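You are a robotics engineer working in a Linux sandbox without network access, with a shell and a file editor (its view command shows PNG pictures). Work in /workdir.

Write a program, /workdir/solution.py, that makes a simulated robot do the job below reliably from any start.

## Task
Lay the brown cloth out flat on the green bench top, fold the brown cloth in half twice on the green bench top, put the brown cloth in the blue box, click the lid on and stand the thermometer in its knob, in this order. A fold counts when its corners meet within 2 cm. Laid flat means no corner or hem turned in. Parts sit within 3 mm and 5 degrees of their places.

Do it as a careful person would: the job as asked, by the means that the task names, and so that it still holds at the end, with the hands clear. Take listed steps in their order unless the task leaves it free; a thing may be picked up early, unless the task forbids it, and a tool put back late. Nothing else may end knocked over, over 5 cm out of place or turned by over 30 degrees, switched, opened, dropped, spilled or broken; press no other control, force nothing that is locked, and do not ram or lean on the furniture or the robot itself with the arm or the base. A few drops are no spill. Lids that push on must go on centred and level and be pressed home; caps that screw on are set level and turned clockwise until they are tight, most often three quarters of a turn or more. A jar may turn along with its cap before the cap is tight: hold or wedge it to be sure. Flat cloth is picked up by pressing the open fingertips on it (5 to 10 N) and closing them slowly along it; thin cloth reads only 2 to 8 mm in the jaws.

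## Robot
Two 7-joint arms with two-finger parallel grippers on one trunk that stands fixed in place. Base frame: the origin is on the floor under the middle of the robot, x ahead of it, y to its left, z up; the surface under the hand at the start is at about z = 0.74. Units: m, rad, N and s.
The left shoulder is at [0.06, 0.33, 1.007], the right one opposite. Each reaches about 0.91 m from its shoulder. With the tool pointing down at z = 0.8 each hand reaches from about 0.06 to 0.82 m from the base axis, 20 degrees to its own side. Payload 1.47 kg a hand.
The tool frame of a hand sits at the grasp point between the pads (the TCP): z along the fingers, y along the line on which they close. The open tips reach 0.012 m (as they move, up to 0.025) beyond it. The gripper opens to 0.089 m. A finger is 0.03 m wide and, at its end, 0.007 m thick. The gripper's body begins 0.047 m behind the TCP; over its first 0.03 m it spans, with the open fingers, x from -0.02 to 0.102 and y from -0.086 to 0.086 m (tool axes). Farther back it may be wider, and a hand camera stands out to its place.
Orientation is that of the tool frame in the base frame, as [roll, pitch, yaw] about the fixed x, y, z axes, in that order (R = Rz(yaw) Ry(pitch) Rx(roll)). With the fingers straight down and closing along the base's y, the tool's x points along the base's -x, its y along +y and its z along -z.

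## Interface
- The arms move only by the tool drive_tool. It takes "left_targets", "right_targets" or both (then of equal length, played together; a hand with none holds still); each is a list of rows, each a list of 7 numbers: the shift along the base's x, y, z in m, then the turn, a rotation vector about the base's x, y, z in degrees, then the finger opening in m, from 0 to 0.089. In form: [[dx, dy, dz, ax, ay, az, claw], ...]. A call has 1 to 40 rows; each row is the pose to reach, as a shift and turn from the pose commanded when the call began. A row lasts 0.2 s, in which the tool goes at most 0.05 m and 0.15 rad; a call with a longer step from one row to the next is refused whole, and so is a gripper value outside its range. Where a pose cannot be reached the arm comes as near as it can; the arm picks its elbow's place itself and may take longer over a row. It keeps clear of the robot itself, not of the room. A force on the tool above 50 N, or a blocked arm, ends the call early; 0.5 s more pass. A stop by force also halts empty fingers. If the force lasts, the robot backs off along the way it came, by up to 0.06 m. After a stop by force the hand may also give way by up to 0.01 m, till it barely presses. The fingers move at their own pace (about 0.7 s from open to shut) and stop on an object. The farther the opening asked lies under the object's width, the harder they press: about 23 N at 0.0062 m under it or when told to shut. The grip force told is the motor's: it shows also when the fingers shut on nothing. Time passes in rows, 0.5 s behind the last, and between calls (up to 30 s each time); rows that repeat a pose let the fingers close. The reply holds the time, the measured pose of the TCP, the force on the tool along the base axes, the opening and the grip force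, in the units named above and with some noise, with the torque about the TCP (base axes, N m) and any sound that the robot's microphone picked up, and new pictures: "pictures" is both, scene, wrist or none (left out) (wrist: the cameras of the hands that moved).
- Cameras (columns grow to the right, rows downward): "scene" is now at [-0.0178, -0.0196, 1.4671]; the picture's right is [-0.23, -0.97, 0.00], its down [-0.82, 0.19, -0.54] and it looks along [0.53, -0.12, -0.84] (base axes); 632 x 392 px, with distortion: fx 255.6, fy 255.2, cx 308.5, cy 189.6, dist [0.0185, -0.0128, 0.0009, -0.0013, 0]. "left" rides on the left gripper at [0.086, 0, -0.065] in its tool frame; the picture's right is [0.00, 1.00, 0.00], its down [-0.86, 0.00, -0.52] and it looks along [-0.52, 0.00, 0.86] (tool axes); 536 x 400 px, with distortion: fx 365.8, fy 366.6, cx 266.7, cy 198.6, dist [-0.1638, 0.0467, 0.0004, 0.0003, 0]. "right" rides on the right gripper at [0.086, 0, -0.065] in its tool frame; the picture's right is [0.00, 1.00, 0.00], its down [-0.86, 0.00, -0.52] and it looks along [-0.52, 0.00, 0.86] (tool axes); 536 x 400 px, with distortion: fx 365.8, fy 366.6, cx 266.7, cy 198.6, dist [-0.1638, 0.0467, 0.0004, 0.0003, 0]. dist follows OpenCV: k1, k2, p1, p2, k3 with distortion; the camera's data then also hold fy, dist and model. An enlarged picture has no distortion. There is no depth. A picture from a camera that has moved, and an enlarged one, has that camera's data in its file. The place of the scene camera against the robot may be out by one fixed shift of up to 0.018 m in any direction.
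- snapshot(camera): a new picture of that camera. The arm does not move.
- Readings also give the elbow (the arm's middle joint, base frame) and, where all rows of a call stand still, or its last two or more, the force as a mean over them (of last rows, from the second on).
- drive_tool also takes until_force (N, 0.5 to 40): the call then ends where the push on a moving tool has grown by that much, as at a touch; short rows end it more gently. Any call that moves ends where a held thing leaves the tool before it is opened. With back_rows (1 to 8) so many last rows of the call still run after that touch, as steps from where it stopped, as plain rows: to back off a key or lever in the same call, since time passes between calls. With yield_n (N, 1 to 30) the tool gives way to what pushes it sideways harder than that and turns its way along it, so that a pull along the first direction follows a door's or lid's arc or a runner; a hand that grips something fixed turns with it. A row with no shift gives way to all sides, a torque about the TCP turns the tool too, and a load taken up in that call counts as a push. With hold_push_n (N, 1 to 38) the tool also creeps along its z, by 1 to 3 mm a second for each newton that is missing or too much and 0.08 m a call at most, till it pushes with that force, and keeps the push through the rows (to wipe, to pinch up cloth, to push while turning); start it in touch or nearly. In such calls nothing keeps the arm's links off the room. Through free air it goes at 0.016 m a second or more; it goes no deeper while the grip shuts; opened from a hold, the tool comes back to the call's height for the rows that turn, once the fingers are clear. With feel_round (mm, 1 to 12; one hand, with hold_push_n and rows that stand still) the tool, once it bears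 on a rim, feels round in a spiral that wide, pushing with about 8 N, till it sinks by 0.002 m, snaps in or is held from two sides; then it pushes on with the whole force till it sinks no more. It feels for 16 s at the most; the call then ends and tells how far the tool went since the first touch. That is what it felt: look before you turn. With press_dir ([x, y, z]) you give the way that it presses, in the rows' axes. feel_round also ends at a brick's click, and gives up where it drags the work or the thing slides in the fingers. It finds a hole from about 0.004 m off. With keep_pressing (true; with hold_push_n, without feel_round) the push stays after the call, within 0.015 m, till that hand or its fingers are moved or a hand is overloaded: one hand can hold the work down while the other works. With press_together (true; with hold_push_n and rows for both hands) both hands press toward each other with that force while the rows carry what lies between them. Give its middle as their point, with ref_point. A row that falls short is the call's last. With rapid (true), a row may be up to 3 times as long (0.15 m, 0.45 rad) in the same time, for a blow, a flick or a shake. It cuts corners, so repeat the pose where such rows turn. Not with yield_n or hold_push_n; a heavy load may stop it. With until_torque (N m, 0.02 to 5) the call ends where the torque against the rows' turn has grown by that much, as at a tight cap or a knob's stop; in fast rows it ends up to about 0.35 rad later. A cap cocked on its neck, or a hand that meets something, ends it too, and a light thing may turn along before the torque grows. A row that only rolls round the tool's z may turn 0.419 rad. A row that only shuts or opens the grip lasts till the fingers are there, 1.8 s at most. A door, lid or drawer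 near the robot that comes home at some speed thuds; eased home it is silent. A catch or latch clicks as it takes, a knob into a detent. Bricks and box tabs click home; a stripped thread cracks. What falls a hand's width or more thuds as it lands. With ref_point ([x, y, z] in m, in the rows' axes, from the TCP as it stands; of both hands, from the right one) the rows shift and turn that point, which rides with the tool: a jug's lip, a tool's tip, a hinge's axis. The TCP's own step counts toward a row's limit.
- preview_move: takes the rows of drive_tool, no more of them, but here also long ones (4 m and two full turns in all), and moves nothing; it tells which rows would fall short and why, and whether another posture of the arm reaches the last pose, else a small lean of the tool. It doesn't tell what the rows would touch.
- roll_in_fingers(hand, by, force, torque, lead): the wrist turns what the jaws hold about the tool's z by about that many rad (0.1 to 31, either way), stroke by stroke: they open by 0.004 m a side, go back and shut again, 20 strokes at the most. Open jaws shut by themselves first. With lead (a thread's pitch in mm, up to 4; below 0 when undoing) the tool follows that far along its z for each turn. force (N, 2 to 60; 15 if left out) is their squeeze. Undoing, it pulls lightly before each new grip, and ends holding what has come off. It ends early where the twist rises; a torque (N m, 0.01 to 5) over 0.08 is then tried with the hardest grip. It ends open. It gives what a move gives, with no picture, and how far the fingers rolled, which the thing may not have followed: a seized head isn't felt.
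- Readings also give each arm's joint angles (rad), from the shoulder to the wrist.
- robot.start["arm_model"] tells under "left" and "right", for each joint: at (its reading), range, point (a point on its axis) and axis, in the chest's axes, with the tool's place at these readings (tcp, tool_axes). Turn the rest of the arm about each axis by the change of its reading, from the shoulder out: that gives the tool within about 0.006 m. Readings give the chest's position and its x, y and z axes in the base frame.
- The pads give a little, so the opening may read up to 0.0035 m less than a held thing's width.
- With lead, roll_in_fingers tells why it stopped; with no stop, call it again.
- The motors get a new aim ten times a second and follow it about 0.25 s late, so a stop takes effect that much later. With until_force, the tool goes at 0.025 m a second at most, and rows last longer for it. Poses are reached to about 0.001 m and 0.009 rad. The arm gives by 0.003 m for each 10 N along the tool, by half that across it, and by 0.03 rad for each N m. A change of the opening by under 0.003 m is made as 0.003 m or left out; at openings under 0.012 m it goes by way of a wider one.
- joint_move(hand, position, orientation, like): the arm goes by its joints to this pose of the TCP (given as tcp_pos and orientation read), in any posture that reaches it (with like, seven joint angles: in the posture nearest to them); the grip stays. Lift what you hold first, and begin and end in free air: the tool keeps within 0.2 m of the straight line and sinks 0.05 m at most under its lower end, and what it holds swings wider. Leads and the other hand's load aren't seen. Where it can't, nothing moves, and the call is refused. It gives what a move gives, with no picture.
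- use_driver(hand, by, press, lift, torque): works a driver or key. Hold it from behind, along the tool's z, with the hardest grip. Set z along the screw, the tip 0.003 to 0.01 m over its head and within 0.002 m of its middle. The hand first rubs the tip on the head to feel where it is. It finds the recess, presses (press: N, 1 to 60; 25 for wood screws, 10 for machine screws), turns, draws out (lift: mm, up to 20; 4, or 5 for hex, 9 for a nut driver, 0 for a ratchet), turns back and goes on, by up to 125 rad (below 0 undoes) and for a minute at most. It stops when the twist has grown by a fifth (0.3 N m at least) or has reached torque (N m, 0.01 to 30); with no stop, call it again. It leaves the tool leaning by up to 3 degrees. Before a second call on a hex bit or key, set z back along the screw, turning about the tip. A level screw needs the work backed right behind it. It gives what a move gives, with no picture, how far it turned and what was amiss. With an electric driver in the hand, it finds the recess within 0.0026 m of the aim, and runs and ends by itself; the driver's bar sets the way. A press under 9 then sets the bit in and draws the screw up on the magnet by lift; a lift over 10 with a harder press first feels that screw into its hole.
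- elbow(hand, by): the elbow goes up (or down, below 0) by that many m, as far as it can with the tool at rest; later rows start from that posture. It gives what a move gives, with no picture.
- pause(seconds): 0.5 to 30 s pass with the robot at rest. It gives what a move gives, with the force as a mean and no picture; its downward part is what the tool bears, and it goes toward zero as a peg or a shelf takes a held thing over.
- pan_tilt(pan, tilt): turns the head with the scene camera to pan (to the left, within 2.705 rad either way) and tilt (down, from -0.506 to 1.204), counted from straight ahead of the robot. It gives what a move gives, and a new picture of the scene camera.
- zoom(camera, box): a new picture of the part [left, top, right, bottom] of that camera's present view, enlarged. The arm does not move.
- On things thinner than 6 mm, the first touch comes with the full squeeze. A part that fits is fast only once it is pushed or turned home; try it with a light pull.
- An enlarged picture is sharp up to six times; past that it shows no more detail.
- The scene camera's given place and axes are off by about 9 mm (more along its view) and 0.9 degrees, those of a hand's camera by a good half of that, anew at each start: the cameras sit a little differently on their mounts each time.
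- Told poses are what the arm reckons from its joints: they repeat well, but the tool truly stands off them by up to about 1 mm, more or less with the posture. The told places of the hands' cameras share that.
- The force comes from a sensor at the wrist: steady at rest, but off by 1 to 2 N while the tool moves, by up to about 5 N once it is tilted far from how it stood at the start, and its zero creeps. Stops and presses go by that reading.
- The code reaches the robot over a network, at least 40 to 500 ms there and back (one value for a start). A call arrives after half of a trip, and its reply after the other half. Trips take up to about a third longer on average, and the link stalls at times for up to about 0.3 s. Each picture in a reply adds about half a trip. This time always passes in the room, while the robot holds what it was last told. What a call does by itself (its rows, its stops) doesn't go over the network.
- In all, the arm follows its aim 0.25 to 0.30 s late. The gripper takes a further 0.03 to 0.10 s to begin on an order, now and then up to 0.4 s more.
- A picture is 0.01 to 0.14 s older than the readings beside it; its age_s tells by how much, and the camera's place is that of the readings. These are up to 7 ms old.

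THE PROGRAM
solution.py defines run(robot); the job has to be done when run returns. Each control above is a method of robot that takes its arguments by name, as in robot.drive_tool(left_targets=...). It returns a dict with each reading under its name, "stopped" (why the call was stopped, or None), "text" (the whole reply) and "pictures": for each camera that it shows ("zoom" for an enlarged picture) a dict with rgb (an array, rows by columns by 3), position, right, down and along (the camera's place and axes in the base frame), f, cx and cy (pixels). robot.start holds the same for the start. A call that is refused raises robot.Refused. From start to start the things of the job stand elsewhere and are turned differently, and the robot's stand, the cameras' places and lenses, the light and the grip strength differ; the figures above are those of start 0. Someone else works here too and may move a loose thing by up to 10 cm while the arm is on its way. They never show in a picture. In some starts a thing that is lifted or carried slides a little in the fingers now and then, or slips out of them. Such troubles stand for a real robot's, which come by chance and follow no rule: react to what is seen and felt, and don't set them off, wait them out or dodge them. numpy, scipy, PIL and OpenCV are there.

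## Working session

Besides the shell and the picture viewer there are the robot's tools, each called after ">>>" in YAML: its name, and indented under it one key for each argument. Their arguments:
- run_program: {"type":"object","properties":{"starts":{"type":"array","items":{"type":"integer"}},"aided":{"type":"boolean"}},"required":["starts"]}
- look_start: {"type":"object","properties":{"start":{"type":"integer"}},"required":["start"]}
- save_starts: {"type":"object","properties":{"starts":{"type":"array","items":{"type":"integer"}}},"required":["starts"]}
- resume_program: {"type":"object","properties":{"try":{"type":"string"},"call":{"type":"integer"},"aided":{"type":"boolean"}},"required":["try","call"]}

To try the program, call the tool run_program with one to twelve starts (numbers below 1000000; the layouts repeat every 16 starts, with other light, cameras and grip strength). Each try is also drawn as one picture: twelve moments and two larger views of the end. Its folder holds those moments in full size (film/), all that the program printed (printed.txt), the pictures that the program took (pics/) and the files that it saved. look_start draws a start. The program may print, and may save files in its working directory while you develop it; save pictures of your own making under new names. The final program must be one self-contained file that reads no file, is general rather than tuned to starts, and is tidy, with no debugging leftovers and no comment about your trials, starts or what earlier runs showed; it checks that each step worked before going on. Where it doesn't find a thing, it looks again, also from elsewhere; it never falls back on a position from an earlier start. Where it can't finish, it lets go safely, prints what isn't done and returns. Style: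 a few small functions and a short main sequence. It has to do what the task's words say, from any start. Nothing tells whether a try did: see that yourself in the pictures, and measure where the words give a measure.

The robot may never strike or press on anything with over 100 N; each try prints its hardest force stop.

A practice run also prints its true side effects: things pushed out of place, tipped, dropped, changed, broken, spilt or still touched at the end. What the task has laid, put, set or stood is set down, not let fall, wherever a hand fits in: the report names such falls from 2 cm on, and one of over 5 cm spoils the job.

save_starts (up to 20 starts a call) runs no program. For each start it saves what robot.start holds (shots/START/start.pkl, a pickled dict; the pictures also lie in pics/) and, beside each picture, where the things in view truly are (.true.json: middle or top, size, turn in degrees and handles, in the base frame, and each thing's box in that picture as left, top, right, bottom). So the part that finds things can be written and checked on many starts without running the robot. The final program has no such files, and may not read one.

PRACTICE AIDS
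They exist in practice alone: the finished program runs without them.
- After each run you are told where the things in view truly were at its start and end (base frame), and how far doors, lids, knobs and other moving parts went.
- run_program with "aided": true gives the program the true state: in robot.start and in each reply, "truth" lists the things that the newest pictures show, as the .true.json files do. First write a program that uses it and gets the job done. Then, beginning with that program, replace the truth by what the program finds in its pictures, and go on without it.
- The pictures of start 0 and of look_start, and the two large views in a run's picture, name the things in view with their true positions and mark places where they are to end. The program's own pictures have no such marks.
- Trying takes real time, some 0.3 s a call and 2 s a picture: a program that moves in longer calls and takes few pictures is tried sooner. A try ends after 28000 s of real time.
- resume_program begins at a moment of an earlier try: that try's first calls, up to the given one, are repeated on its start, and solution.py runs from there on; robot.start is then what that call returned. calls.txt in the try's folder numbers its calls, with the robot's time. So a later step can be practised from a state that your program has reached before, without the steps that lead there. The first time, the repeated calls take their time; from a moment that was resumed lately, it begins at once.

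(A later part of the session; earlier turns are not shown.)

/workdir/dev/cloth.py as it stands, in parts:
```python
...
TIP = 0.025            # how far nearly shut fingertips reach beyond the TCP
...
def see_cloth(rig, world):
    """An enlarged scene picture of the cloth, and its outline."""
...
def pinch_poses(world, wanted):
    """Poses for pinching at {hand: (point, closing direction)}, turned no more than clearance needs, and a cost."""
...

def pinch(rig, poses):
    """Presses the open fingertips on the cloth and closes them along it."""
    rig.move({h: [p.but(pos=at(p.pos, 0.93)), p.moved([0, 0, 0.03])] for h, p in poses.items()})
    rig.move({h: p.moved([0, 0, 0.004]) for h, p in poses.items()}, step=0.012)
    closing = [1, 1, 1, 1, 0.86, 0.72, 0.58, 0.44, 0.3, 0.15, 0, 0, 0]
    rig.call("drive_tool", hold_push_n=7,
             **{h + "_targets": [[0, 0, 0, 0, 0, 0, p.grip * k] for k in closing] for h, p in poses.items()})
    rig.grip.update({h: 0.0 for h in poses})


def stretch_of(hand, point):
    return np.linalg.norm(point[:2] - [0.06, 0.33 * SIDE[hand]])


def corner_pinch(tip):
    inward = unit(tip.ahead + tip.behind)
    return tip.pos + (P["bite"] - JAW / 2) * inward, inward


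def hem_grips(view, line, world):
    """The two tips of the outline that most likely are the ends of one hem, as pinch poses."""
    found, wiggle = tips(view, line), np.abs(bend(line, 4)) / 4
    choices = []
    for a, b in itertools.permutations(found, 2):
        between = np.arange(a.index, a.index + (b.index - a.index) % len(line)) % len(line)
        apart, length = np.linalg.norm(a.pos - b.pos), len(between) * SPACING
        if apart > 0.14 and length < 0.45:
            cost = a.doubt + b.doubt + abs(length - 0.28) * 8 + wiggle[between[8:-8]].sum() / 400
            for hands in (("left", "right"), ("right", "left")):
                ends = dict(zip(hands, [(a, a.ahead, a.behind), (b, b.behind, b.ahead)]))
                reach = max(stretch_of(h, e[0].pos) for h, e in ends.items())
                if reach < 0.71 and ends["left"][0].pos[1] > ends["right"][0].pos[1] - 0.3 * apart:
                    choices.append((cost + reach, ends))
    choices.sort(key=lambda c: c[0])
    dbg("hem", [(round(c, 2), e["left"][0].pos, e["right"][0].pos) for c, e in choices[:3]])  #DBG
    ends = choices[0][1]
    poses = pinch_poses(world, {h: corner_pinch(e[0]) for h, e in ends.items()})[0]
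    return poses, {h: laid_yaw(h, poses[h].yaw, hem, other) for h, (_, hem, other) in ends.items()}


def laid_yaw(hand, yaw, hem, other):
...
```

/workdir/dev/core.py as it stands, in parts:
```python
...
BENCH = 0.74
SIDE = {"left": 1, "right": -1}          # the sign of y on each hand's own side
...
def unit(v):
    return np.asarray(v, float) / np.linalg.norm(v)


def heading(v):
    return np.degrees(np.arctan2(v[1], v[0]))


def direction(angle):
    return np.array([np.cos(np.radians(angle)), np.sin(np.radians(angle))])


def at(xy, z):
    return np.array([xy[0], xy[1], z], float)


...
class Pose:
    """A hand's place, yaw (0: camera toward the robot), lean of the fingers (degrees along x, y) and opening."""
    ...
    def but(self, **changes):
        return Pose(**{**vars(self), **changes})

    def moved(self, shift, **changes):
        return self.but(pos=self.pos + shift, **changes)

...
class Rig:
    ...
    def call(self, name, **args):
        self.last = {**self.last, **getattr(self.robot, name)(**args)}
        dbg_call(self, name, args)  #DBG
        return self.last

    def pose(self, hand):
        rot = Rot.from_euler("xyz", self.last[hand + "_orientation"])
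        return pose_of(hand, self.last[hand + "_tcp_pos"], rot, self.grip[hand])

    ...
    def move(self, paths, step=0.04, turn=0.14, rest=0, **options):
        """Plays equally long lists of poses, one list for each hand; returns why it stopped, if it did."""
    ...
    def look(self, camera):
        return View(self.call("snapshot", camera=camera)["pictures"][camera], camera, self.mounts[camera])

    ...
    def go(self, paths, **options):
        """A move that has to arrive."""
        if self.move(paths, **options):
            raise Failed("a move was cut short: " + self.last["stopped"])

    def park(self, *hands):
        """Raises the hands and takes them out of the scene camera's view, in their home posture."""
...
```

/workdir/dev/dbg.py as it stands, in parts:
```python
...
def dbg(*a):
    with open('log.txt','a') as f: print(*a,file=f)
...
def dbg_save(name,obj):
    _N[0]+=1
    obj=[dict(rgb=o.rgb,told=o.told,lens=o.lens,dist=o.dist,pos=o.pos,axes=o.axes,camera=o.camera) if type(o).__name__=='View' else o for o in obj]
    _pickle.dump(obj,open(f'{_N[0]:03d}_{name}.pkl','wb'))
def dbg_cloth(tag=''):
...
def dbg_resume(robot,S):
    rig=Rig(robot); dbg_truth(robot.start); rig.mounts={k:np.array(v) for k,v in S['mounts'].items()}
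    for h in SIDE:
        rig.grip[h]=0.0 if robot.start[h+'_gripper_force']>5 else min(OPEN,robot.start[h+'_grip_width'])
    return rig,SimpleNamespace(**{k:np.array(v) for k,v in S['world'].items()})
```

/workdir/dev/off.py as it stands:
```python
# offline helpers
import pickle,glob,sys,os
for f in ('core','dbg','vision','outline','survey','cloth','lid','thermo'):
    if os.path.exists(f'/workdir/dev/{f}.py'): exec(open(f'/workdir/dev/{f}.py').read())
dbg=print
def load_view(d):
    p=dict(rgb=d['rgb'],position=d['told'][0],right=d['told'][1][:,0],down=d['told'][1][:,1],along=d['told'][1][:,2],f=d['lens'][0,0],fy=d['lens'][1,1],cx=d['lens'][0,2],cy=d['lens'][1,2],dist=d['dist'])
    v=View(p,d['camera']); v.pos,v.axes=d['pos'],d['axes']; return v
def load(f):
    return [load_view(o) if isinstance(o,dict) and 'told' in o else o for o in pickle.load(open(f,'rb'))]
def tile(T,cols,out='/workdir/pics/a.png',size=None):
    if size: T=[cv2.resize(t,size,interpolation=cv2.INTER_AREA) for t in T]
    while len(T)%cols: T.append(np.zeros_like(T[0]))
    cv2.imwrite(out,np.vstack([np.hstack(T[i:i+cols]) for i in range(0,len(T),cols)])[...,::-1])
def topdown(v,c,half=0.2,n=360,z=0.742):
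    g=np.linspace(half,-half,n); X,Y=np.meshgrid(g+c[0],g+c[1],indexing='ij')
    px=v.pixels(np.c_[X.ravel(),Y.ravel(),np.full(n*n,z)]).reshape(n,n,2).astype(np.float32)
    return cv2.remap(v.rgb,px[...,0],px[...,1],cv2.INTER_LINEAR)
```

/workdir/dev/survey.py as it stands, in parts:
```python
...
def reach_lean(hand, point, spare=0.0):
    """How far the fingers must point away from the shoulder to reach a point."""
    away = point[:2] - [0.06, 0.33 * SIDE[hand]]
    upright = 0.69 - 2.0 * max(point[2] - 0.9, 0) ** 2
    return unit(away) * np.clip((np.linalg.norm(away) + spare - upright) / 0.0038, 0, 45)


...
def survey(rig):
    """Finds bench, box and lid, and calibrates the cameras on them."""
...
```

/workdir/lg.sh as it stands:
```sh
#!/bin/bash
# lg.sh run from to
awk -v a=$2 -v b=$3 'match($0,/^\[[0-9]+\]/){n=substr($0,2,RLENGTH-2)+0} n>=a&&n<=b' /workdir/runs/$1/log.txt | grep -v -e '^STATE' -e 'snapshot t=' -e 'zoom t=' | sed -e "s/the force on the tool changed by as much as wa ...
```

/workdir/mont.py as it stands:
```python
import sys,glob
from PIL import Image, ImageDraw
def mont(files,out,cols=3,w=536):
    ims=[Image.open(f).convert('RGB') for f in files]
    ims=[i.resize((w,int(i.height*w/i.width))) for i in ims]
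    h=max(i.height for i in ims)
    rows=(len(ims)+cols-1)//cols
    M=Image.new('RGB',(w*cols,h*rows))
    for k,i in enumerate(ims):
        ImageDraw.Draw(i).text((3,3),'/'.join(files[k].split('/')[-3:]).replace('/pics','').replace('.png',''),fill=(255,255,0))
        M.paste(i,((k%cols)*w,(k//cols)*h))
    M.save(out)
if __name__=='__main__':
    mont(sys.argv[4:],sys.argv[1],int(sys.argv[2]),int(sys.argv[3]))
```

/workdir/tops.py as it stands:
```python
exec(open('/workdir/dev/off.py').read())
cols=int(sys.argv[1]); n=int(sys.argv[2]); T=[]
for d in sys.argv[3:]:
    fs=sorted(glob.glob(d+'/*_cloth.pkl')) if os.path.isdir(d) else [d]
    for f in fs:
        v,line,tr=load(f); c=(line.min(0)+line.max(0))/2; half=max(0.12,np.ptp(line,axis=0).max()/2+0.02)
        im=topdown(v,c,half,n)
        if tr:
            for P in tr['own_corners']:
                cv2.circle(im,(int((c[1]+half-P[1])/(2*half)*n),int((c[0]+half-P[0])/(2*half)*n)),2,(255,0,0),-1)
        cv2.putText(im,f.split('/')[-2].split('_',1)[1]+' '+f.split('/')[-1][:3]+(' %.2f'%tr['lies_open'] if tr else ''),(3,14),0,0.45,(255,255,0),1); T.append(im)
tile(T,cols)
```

View /workdir/pics/a.png

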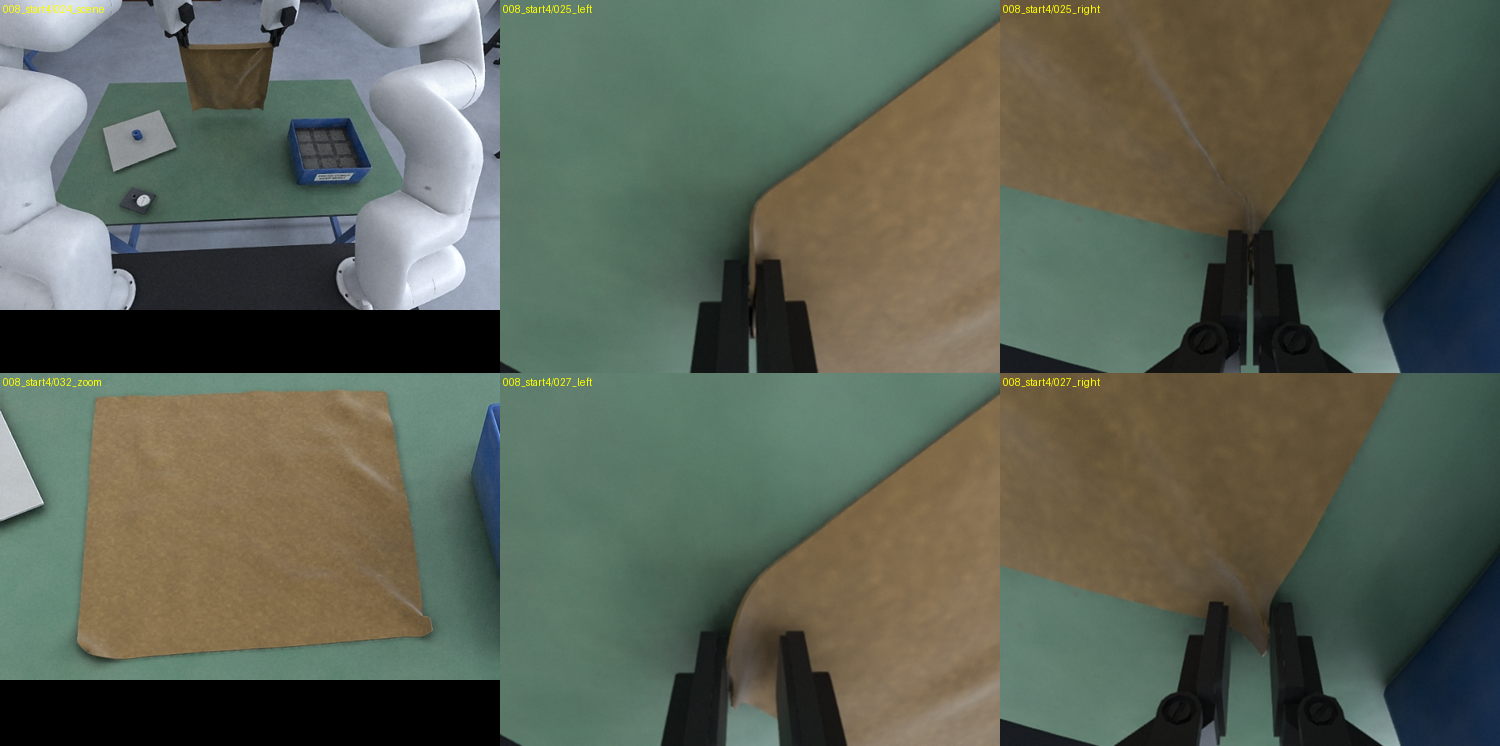

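```bash
cd /workdir && for r in 006 007; do echo == $r; sed -n '/^def corner_pinch/,/^def hem_grips/p' runs/${r}_start4/solution.py | head -20; grep -n 'pinch_poses(world' runs/${r}_start4/solution.py; done; python3 tops.py 6 250 runs/006_start{4,7}/ runs/007_start{4,7}/ 2>&1 | tail -1; python3 tops.py 6 250 runs/006_start{4,7} runs/007_start{4,7}; grep STATE runs/008_start4/log.txt; sed -n 22,34p runs/008_start4/calls.txt | cut -c1-100
```

```text
== 006
482:def pinch_poses(world, wanted):
532:    return pinch_poses(world, wanted)[0], hems
== 007
491:def pinch_poses(world, wanted):
541:    return pinch_poses(world, wanted)[0], hems
EOFError: Ran out of input
STATE {'world': {'bench': [[0.24527880549430847, 0.596104621887207], [0.2512824237346649, -0.6018953323364258], [0.956531286239624, -0.5983610153198242], [0.9505276679992676, 0.5996389389038086]], 'box': [0.47047940615945333, -0.32605609231092053, -0.021829293139299575], 'lid': [0.5875516229488027, 0.3742589674231522, 26.488074467349445], 'cloth_place': [0.52, 0.0049439076890794575]}, 'mounts': {'left': [-0.0022452509209273464, -0.005764423257010423, 0.01201251598111121, 0.004662893287601539, 0.009197022253505754, -0.0015119382856847564], 'right': [-0.000983139910714468, -0.004984498463912589, -0.015470310248802424, -0.016859325325800836, -0.0011398774326484894, -0.005764138935904678], 'scene': [0.000728843246046216, 0.019610675589755017, 0.022918287198338355, 0.012378709070848117, 0.019415941764243275, 0.0009841554237209331]}}
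22 65.0 s drive_tool
23 65.2 s snapshot
24 65.4 s zoom
25 70.4 s drive_tool
26 72.5 s drive_tool
27 77.2 s drive_tool
28 82.7 s drive_tool
29 86.0 s drive_tool
30 88.7 s drive_tool
31 93.3 s drive_tool
32 95.2 s drive_tool
33 97.9 s drive_tool
34 98.1 s snapshotTraceback (most recent call last):
  File "/workdir/tops.py", line 6, in <module>
    v,line,tr=load(f); c=(line.min(0)+line.max(0))/2; half=max(0.12,np.ptp(line,axis=0).max()/2+0.02)
              ~~~~^^^
  File "<string>", line 10, in load
EOFError: Ran out of input
```

View /workdir/pics/a.png

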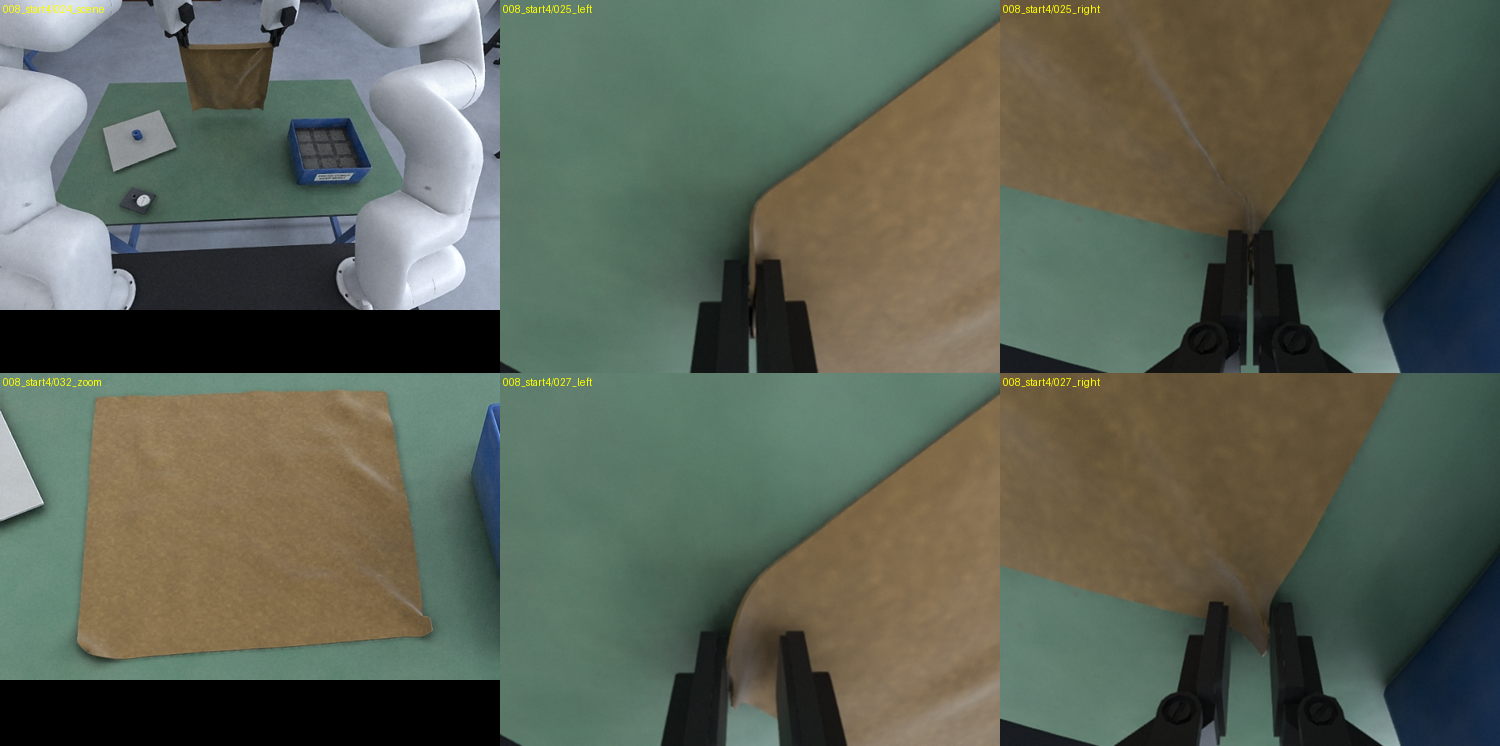

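```bash
cd /workdir && sed -n 520,533p runs/006_start4/solution.py; sed -n 530,541p runs/007_start4/solution.py; grep -h "^JAW" runs/00[67]_start4/solution.py; grep -n "P.update\|P\[" runs/007_start4/solution.py; ls -la runs/006_start4/*.pkl runs/007_start4/*.pkl | awk '{print $5,$9}'; python3 tops.py 6 250 $(find runs/007_* -name '*_cloth.pkl' -size +10k | sort)
```

```text
        apart, length = np.linalg.norm(a.pos - b.pos), len(between) * SPACING
        if apart > 0.14 and length < 0.45:
            cost = a.doubt + b.doubt + abs(length - 0.28) * 8 + wiggle[between[8:-8]].sum() / 400
            cost += 0.5 * (1 - abs(a.pos[1] - b.pos[1]) / apart)
            choices.append((cost, a, b))
    _, a, b = min(choices, key=lambda c: c[0])
    dbg("hem", [(round(c, 2), p.pos, q.pos) for c, p, q in sorted(choices, key=lambda c: c[0])[:3]])  #DBG
    ends = sorted([(a, a.ahead, a.behind), (b, b.behind, b.ahead)], key=lambda e: -e[0].pos[1])
    wanted, hems = {}, {}
    for hand, (tip, hem, other) in zip(("left", "right"), ends):
        inward = np.array([-hem[1], hem[0]]) * np.sign(hem[0] * other[1] - hem[1] * other[0])
        wanted[hand], hems[hand] = (tip.pos + 0.014 * hem + 0.012 * inward, inward), hem
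    return pinch_poses(world, wanted)[0], hems

        if apart > 0.14 and length < 0.45:
            cost = a.doubt + b.doubt + abs(length - 0.28) * 8 + wiggle[between[8:-8]].sum() / 400
            cost += 0.5 * (1 - abs(a.pos[1] - b.pos[1]) / apart)
            choices.append((cost, a, b))
    _, a, b = min(choices, key=lambda c: c[0])
    dbg("hem", [(round(c, 2), p.pos, q.pos) for c, p, q in sorted(choices, key=lambda c: c[0])[:3]])  #DBG
    ends = sorted([(a, a.ahead, a.behind), (b, b.behind, b.ahead)], key=lambda e: -e[0].pos[1])
    wanted, hems = {}, {}
    for hand, (tip, hem, other) in zip(("left", "right"), ends):
        inward = np.array([-hem[1], hem[0]]) * np.sign(hem[0] * other[1] - hem[1] * other[0])
        wanted[hand], hems[hand] = (tip.pos + 0.014 * hem + 0.012 * inward, inward), hem
    return pinch_poses(world, wanted)[0], hems
JAW = 0.04             # the opening with which cloth is pinched
JAW = 0.04             # the opening with which cloth is pinched
0 runs/006_start4/001_cloth.pkl
745442 runs/007_start4/001_cloth.pkl
748930 runs/007_start4/002_cloth.pkl
748930 runs/007_start4/003_cloth.pkl
```

View /workdir/pics/a.png

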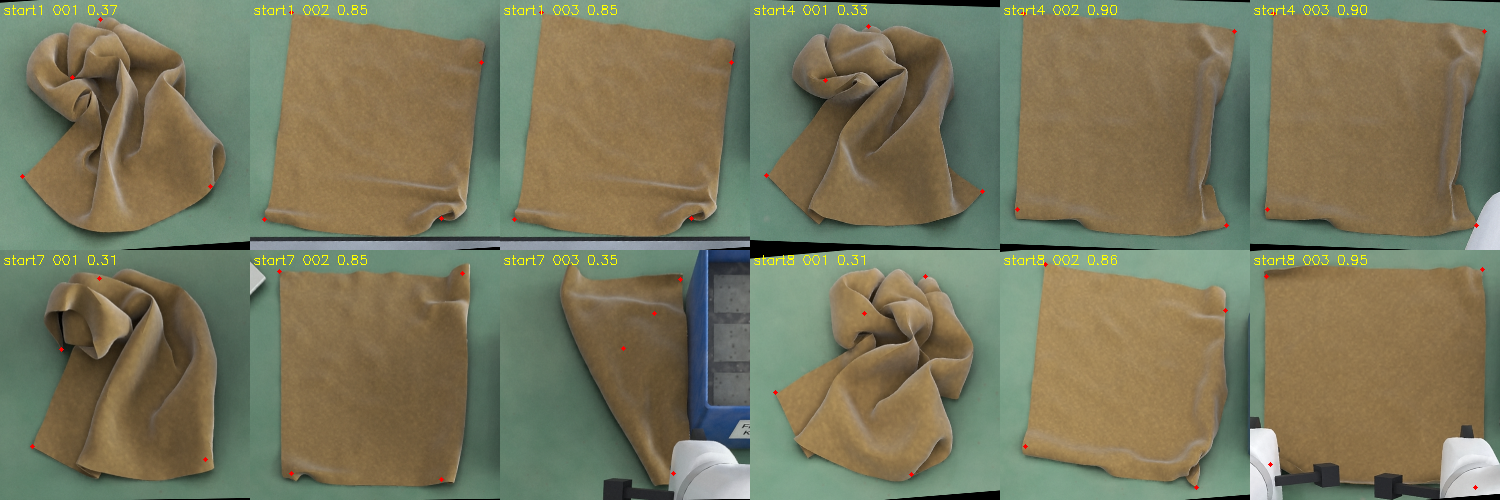

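```bash
cd /workdir && cp dev/cloth.py dev/cloth_old.py && python3 - <<'E'
s=open('dev/cloth.py').read()
s=s[:s.index('def pinch(rig')]
s+='''def pinch(rig, poses):
    """Presses the open fingertips on the cloth and closes them along it."""
    rig.go({h: [p.but(pos=at(p.pos, 0.93)), p.moved([0, 0, 0.04])] for h, p in poses.items()})
    rig.go({h: p.moved([0, 0, 0.004]) for h, p in poses.items()}, step=0.012)
    closing = [1, 1, 1, 1, 0.86, 0.72, 0.58, 0.44, 0.3, 0.15, 0, 0, 0]
    rig.call("drive_tool", hold_push_n=P.get("push", 7), pictures="wrist",
             **{h + "_targets": [[0, 0, 0, 0, 0, 0, p.grip * k] for k in closing] for h, p in poses.items()})
    rig.grip.update({h: 0.0 for h in poses})


def stretch_of(hand, point):
    return np.linalg.norm(point[:2] - [0.06, 0.33 * SIDE[hand]])


def across(v):
    return np.array([-v[1], v[0]])


def hang_and_lay(rig, end, way, length, lean=0, taut=True):
    """Lifts the pinched edge till the cloth hangs, and lays it down along `way`, ending with the edge at `end`."""
    now = {h: rig.pose(h) for h in SIDE}
    middle, bar = (now["left"].pos + now["right"].pos)[:2] / 2, (now["left"].pos - now["right"].pos)[:2]
    turn = (heading(across(way)) - heading(bar) + 90) % 180 - 90
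    half = np.linalg.norm(bar) / 2

    def held(xy, height, part=1.0, tilt=0, wide=0):
        arm = direction(heading(bar) + part * turn) * (half + wide)
        poses = {}
        for h in SIDE:
            pos = at(xy + SIDE[h] * arm, BENCH + TIP + height)
            poses[h] = Pose(pos, now[h].yaw + part * turn, reach_lean(h, pos) - tilt * way, 0.0)
        return poses

    def through(*steps):
        return {h: [s[h] for s in steps] for h in SIDE}

    start, top = end - way * (length + 0.04), length + 0.02
    rig.go(through(held(middle, 0.03, 0), held(middle, top, 0), held(start, top)), step=0.025, rest=2)
    if taut:
        rig.move(held(start, top, wide=0.025), step=0.005, until_force=2.5)
        half = np.linalg.norm(rig.pose("left").pos - rig.pose("right").pos) / 2 - 0.002
        dbg("half", half)  #DBG
    rig.look("scene")
    low = 0.004 + 0.004 * np.sin(np.radians(lean))
    rig.go(through(held(start + way * 0.02, length - 0.02), held(end - way * 0.04, 0.02, tilt=lean),
                   held(end, low, tilt=lean)), step=0.02, pictures="wrist")
    return held(end, low, tilt=lean)


def unpinch(rig, poses, jaw):
    opening = [0, 0, 0, 0.3, 0.45, 0.6, 0.75, 0.9, 1, 1]
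    rig.call("drive_tool", hold_push_n=P.get("unpush", 3), pictures="wrist",
             **{h + "_targets": [[0, 0, 0, 0, 0, 0, jaw * k] for k in opening] for h in poses})
    rig.grip.update({h: jaw for h in poses})
    rig.go({h: rig.pose(h).moved([0, 0, 0.05]) for h in poses}, step=0.02, pictures="wrist")


def slip_off(rig, poses, way):
    rig.go({h: p.but(grip=0.016) for h, p in poses.items()}, rest=2, pictures="wrist")
    rig.go({h: [p.moved(at(way * 0.035, 0.004), grip=0.016), p.moved(at(way * 0.04, 0.05), grip=0.016)]
            for h, p in poses.items()}, step=0.012, pictures="wrist")
'''
open('dev/cloth.py','w').write(s)
E
cat > dev/e4.py <<'E'

P={}
S=__S__
def true_corners():
    c=np.array(TRUTH['brown cloth']['own_corners'])[:,:2]
    return c
def run(robot):
    global JAW
    rig,world=dbg_resume(robot,S)
    view,line=see_cloth(rig,world)
    c=true_corners(); m=c.mean(0)
    far=sorted(sorted(c,key=lambda p:-p[0])[:2],key=lambda p:-p[1])
    JAW=0.036
    wanted={h:(p+0.03*unit(m-p),across(unit(m-p))) for h,p in zip(SIDE,far)}
    poses=pinch_poses(world,wanted)[0]
    pinch(rig,poses)
    way=np.array([1.0,0])
    end=hang_and_lay(rig,world.cloth_place+way*0.135,way,0.29)
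    unpinch(rig,end,JAW+0.004)
    rig.park()
    view,line=see_cloth(rig,world)
    c=true_corners(); m=c.mean(0)
    mids=sorted([(c[i]+c[i-1])/2 for i in range(4)],key=lambda p:-p[1])
    JAW=0.03
    bar=unit(mids[0]-mids[3])
    poses=pinch_poses(world,{h:(p+0.018*unit(m-p),across(bar)) for h,p in zip(SIDE,(mids[0],mids[3]))})[0]
    pinch(rig,poses)
    way=np.array([-1.0,0])
    end=hang_and_lay(rig,np.array([0.46,world.cloth_place[1]]),way,0.14,lean=30)
    slip_off(rig,end,way)
    rig.park()
    view,line=see_cloth(rig,world)
    print('real',_time.time()-_T0)
E
cat > mk.sh <<'E'
#!/bin/bash
# mk.sh main [run-with-state]
cd /workdir; cat dev/core.py dev/dbg.py dev/vision.py dev/outline.py dev/survey.py dev/cloth.py $(ls dev/lid.py dev/thermo.py 2>/dev/null) dev/$1.py > solution.py
if [ -n "$2" ]; then python3 - "$2" <<'P'
import sys
st=[l[6:].strip() for l in open(f'/workdir/runs/{sys.argv[1]}/log.txt') if l.startswith('STATE')][-1]
s=open('/workdir/solution.py').read().replace('__S__',st); open('/workdir/solution.py','w').write(s)
P
fi
python3 -c "import solution"; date
E
sed -i "s/_pickle.dump(obj,open(f'{_N\[0\]:03d}_{name}.pkl','wb'))/with open(f'{_N[0]:03d}_{name}.pkl','wb') as f: _pickle.dump(obj,f)/" dev/dbg.py; ./mk.sh e4 008_start4
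```

```text
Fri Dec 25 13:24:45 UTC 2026
```

>>> resume_program:
  try: "008_start4"
  call: 22
  aided: true

```text
start 4: the program ran to its end; ended at 146 s after 28 calls; force stops 0; side effects: none; picture: runs/009_start4/film.png
truly, at the start (base frame, m): brown cloth middle [0.487, -0.034, 0.757], its own corners [[0.529, 0.016, 0.741], [0.589, -0.031, 0.741], [0.406, -0.157, 0.742], [0.424, 0.081, 0.742]], 33% lying open; green bench top top [0.6, 0.0, 0.74], turned -90.0 degrees; blue box top [0.47, -0.325, 0.798], turned -90.0 degrees; thermometer middle [0.302, 0.284, 0.768], turned 79.0 degrees; white lid middle [0.588, 0.375, 0.76], turned 116.0 degrees; thermometer stand middle [0.324, 0.321, 0.758], turned -111.0 degrees; blue box middle [0.47, -0.325, 0.791], turned -90.0 degrees
truly, at the end (base frame, m): brown cloth middle [0.548, 0.04, 0.758], its own corners [[0.546, 0.204, 0.743], [0.527, -0.012, 0.747], [0.596, -0.045, 0.741], [0.537, 0.048, 0.76]], 24% lying open; blue box top [0.465, -0.332, 0.798], turned -87.0 degrees; thermometer middle [0.302, 0.284, 0.768], turned 79.0 degrees; white lid middle [0.588, 0.375, 0.76], turned 116.0 degrees; blue box middle [0.465, -0.332, 0.791], turned -87.0 degrees; thermometer stand middle [0.324, 0.321, 0.758], turned -111.0 degrees
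real 317.5925843715668
```

```bash
cd /workdir && ./lg.sh 009_start4 0 200 230; ls runs/009_start4/pics | grep png | tr '\n' ' '
```

```text
   TRUE cloth  [[0.689,0.186,0.741],[0.687,-0.138,0.742],[0.377,-0.148,0.751],[0.371,0.162,0.741]] 0.98 0.753
[4] go<pinch  t=69.7 | l [0.6682,0.1631,0.8044] y47 l[0,0] F[-0.4,-0.4,0.1] w0.036 | r [0.6659,-0.1174,0.8054] y-44 l[0,0] F[0.3,-0.2,0.5] w0.0356
[5] go<pinch  t=71.4 | l [0.669,0.1645,0.7692] y47 l[0,0] F[-0.9,-0.8,0.0] w0.036 | r [0.6653,-0.117,0.7687] y-44 l[0,0] F[0.0,-0.1,0.3] w0.0356
[6] pinch  t=75.0 | l [0.6706,0.1639,0.7664] y47 l[0,0] F[-0.1,-0.6,6.3] w0.0023 | r [0.6666,-0.1166,0.7653] y-44 l[0,0] F[-1.3,0.3,6.7] w0.0
[7] go<hang_and_lay  t=81.9 | l [0.323,0.1458,1.0693] y48 l[0,0] F[-0.7,-0.2,-0.6] w0.0029 | r [0.3236,-0.1358,1.0692] y-44 l[0,0] F[0.0,-0.2,0.1] w0.0
[8] hang_and_lay  t=83.7 | l [0.3254,0.1705,1.0749] y47 l[0,0] F[-0.7,0.1,-0.4] w0.0029 | r [0.3248,-0.1605,1.0751] y-44 l[0,0] F[-0.1,0.2,-0.1] w0.0
half 0.16350030211452787
[10] go<hang_and_lay  t=89.6 | l [0.6552,0.1684,0.7707] y48 l[0,0] F[-1.0,0.0,3.5] w0.0029 | r [0.6558,-0.1582,0.7692] y-44 l[0,0] F[0.0,-0.2,0.1] w0.0
[11] unpinch  t=93.7 | l [0.655,0.1681,0.7666] y48 l[0,0] F[0.3,-0.5,2.6] w0.0396 | r [0.6553,-0.1585,0.7637] y-44 l[0,0] F[-0.3,0.0,2.8] w0.0396
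[12] go<unpinch  t=95.1 | l [0.6541,0.1686,0.815] y48 l[0,0] F[-0.4,-0.4,-0.6] w0.0396 | r [0.6553,-0.1585,0.8129] y-44 l[0,0] F[-0.1,-0.1,0.1] w0.0396
[13] park  t=99.4 | l [0.3515,0.4396,1.1002] y90 l[0,0] F[-0.3,-0.6,-0.1] w0.0888 q[0.8,-0.8,-0.7,2.1,-0.5,1.7,-1.4] | r [0.3505,-0.4399,1.0996] y-90 l[0,0] F[-0.1,-0.2,0.0] w0.0888 q[0.4,-0.7,-0.5,2.2,-0.3,1.6,-1.6]
   TRUE cloth  [[0.679,0.182,0.744],[0.374,0.191,0.741],[0.485,0.031,0.747],[0.409,0.233,0.75]] 0.37 0.787
[16] go<pinch  t=108.3 | l [0.5296,0.1956,0.8051] y220 l[0,0] F[-0.3,-0.4,-0.1] w0.03 | r [0.4427,0.1227,0.8053] y-300 l[0,0] F[-0.2,-0.1,0.3] w0.03
[17] go<pinch  t=109.7 | l [0.5302,0.1959,0.7687] y220 l[0,0] F[-0.4,-0.4,0.6] w0.03 | r [0.4437,0.1231,0.7697] y-300 l[0,0] F[-0.1,-0.1,1.3] w0.0296
[18] pinch  t=118.2 | l [0.5325,0.1951,0.7672] y220 l[0,-1] F[-0.6,-0.9,6.9] w0.004 | r [0.4444,0.1238,0.7677] y-300 l[0,0] F[-0.9,-1.0,7.3] w0.0016
[19] go<hang_and_lay  t=123.2 | l [0.6373,0.062,0.92] y272 l[0,0] F[-0.5,-0.1,-0.3] w0.0016 | r [0.6387,-0.0528,0.9204] y-249 l[0,0] F[-0.1,0.0,0.0] w0.0004
[20] hang_and_lay  t=125.1 | l [0.6395,0.0868,0.925] y271 l[0,0] F[-0.5,-0.2,-0.5] w0.0016 | r [0.6406,-0.077,0.9249] y-249 l[0,0] F[-0.1,-0.1,0.0] w0.0004
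half 0.07990186200569557
[22] go<hang_and_lay  t=128.8 | l [0.4608,0.0856,0.7716] y271 l[30,0] F[-0.7,0.0,-0.1] w0.0016 | r [0.4598,-0.0746,0.7712] y-249 l[30,0] F[-0.2,-0.2,0.0] w0.0004
[23] go<slip_off  t=130.3 | l [0.4595,0.0845,0.7706] y271 l[30,0] F[-0.7,-0.3,-0.4] w0.0156 | r [0.46,-0.0755,0.7709] y-249 l[30,0] F[-0.2,-0.1,0.2] w0.0156
[24] go<slip_off  t=132.5 | l [0.4198,0.0847,0.8212] y271 l[30,0] F[-0.2,-0.2,-0.5] w0.0156 | r [0.4197,-0.0751,0.8217] y-249 l[30,0] F[0.0,-0.1,-0.1] w0.0156
[25] park  t=139.4 | l [0.3503,0.4403,1.0999] y90 l[0,0] F[-0.6,-0.2,-0.5] w0.0888 q[2.2,0.6,-2.8,2.2,0.2,1.6,-2.2] | r [0.3506,-0.4397,1.0989] y-90 l[0,0] F[-0.1,0.0,0.2] w0.0888 q[1.6,-1.5,-0.6,2.0,-0.9,2.3,-0.7]
[26] reset_posture<park joint_move t=143.1 | l [0.3504,0.4398,1.0996] y90 l[0,0] F[-0.6,-0.2,-0.4] w0.0888 q[0.6,-0.7,-0.6,2.1,-0.4,1.6,-1.5]
[27] reset_posture<park joint_move t=145.2 | r [0.35,-0.4399,1.1005] y-90 l[0,0] F[-0.2,-0.2,-0.1] w0.0888 q[0.6,-0.7,-0.6,2.1,-0.4,1.6,-1.5]
   TRUE cloth  [[0.546,0.204,0.743],[0.527,-0.012,0.747],[0.596,-0.045,0.741],[0.537,0.048,0.76]] 0.24 0.798
032_scene.png 033_zoom.png 037_left.png 037_right.png 041_scene.png 042_left.png 042_right.png 044_left.png 044_right.png 045_left.png 045_right.png 048_scene.png 049_zoom.png 053_left.png 053_right.png 058_scene.png 059_left.png 059_right.png 060_left.png 060_right.png 061_left.png 061_right.png 067_scene.png 068_zoom.png 
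```

View /workdir/runs/009_start4/film.png

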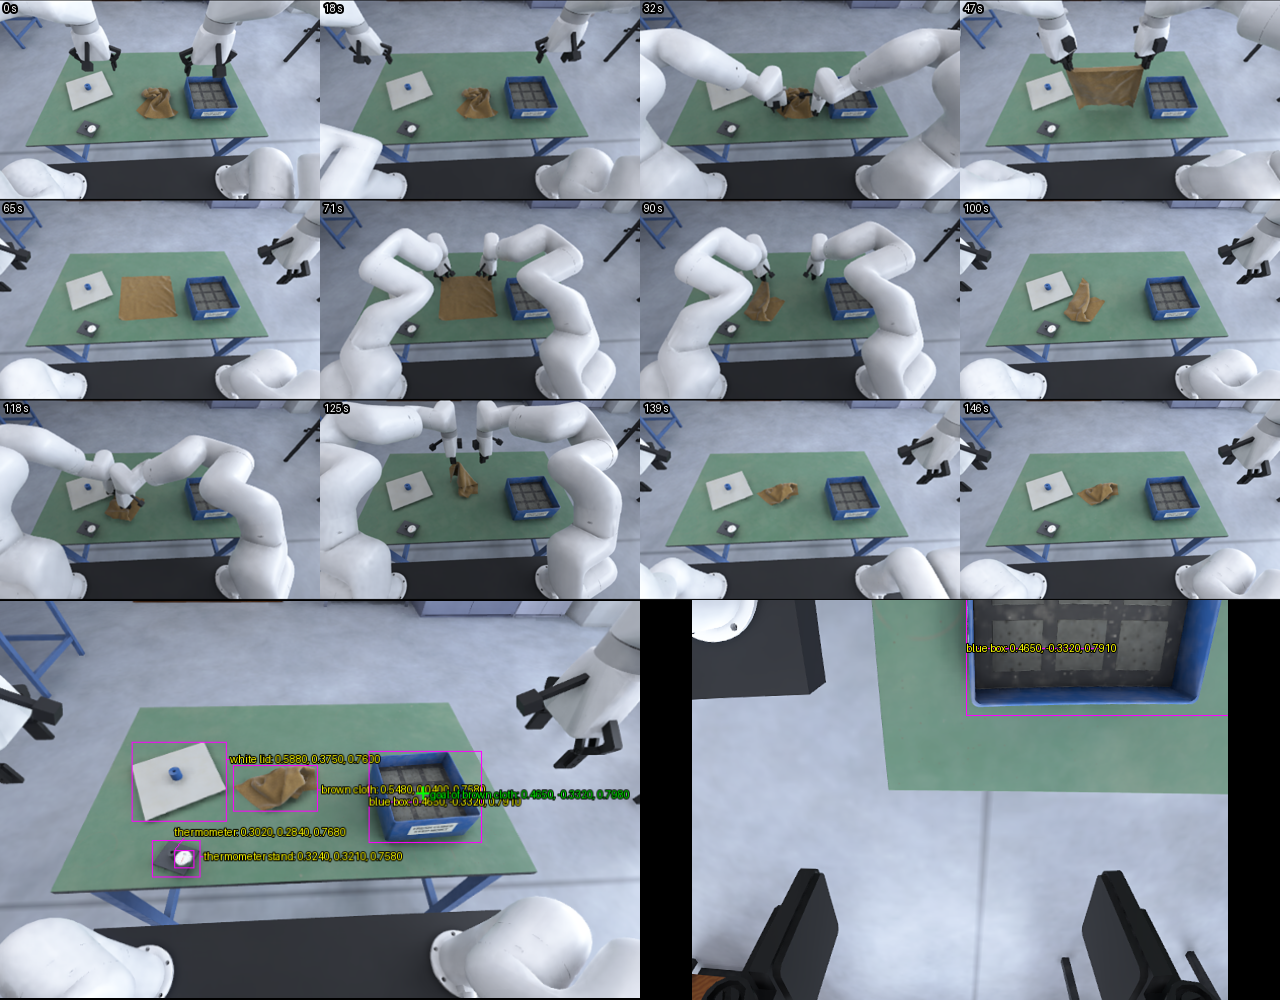

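```bash
cd /workdir && p=runs/009_start4/pics; python3 mont.py pics/a.png 3 450 $p/037_left.png $p/037_right.png $p/042_left.png $p/044_left.png $p/045_left.png $p/041_scene.png
```

```text
(no output)
```

View /workdir/pics/a.png

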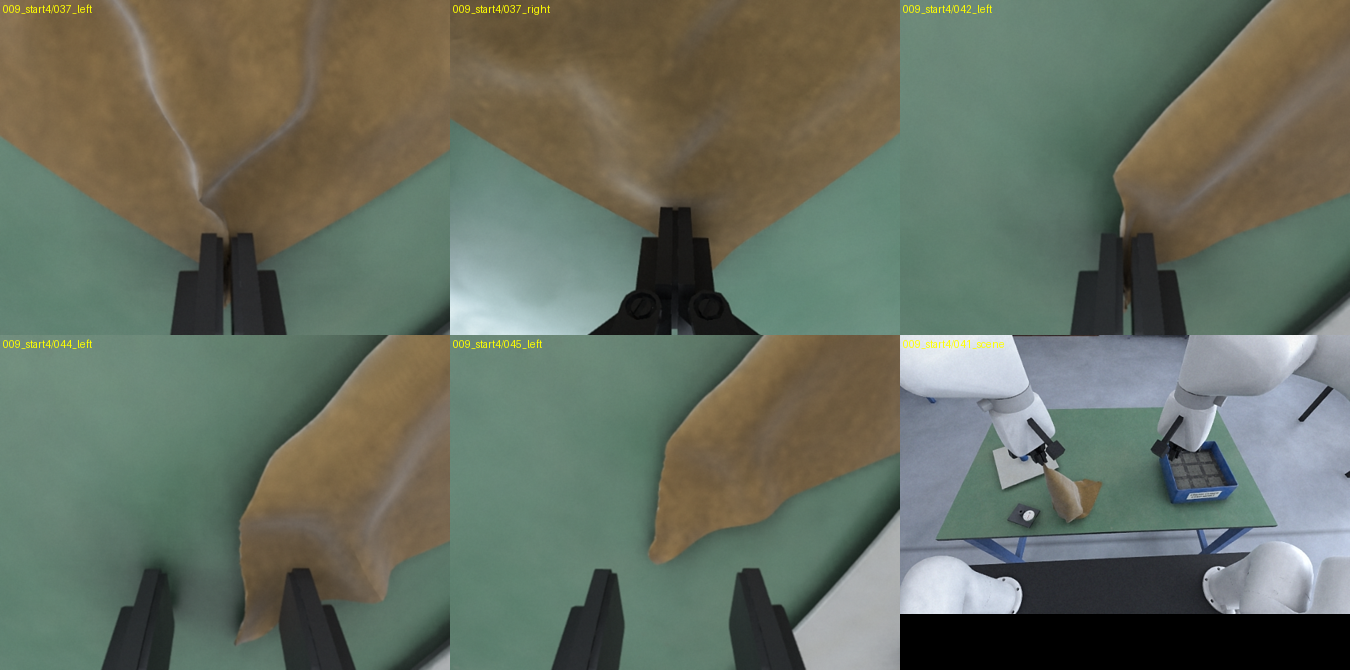

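```bash
cd /workdir && cat > dev/e5.py <<'E'

P={}
S=__S__
def run(robot):
    rig,world=dbg_resume(robot,S)
    trials=[(0.036,7,7),(0.036,7,14),(0.036,10,7),(0.036,5,7),(0.025,7,7),(0.05,7,7),(0.025,10,10),(0.05,10,10)]
    first=True
    for k,(jaw,push,n) in enumerate(trials):
        x=0.64-0.03*k
        poses={'left':Pose([x,0.155,BENCH+TIP],90,grip=jaw),'right':Pose([x,-0.122,BENCH+TIP],-90,grip=jaw)}
        if first: rig.go({h:[p.but(pos=at(p.pos,0.93)),p.moved([0,0,0.04])] for h,p in poses.items()}); first=False
        rig.go({h:[p.moved([0,0,0.02]),p.moved([0,0,0.004])] for h,p in poses.items()},step=0.02)
        T=lambda ks:{h+'_targets':[[0,0,0,0,0,0,jaw*q] for q in ks] for h in poses}
        dbg('TRIAL',jaw,push,n)
        rig.call('drive_tool',hold_push_n=push,**T([1]*6))
        rig.call('drive_tool',hold_push_n=push,pictures='wrist',**T(list(np.linspace(1,0,n+1)[1:])+[0]))
        rig.grip.update(left=0,right=0)
        rig.call('drive_tool',hold_push_n=push,pictures='wrist',**T(list(np.linspace(0.3,1.05,6))))
        rig.grip.update(left=jaw,right=jaw)
        rig.go({h:rig.pose(h).moved([0,0,0.02]) for h in poses})
    rig.park()
    view,line=see_cloth(rig,world)
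    print('real',_time.time()-_T0)
E
./mk.sh e5 008_start4
```

```text
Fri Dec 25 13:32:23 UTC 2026
```

>>> resume_program:
  try: "008_start4"
  call: 22
  aided: true

```text
start 4: the program ran to its end; ended at 206 s after 44 calls; force stops 0; side effects: none; picture: runs/010_start4/film.png
truly, at the start (base frame, m): brown cloth middle [0.487, -0.034, 0.757], its own corners [[0.529, 0.016, 0.741], [0.589, -0.031, 0.741], [0.406, -0.157, 0.742], [0.424, 0.081, 0.742]], 33% lying open; green bench top top [0.6, 0.0, 0.74], turned -90.0 degrees; blue box top [0.47, -0.325, 0.798], turned -90.0 degrees; thermometer middle [0.302, 0.284, 0.768], turned 79.0 degrees; white lid middle [0.588, 0.375, 0.76], turned 116.0 degrees; thermometer stand middle [0.324, 0.321, 0.758], turned -111.0 degrees; blue box middle [0.47, -0.325, 0.791], turned -90.0 degrees
truly, at the end (base frame, m): brown cloth middle [0.548, 0.019, 0.743], its own corners [[0.694, 0.186, 0.741], [0.694, -0.136, 0.742], [0.412, -0.145, 0.744], [0.427, 0.166, 0.744]], 88% lying open; green bench top top [0.6, 0.0, 0.74], turned -90.0 degrees; blue box top [0.465, -0.332, 0.798], turned -87.0 degrees; thermometer middle [0.302, 0.284, 0.768], turned 79.0 degrees; white lid middle [0.588, 0.375, 0.76], turned 116.0 degrees; blue box middle [0.465, -0.332, 0.791], turned -87.0 degrees; thermometer stand middle [0.324, 0.321, 0.758], turned -111.0 degrees
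real 325.0477056503296
```

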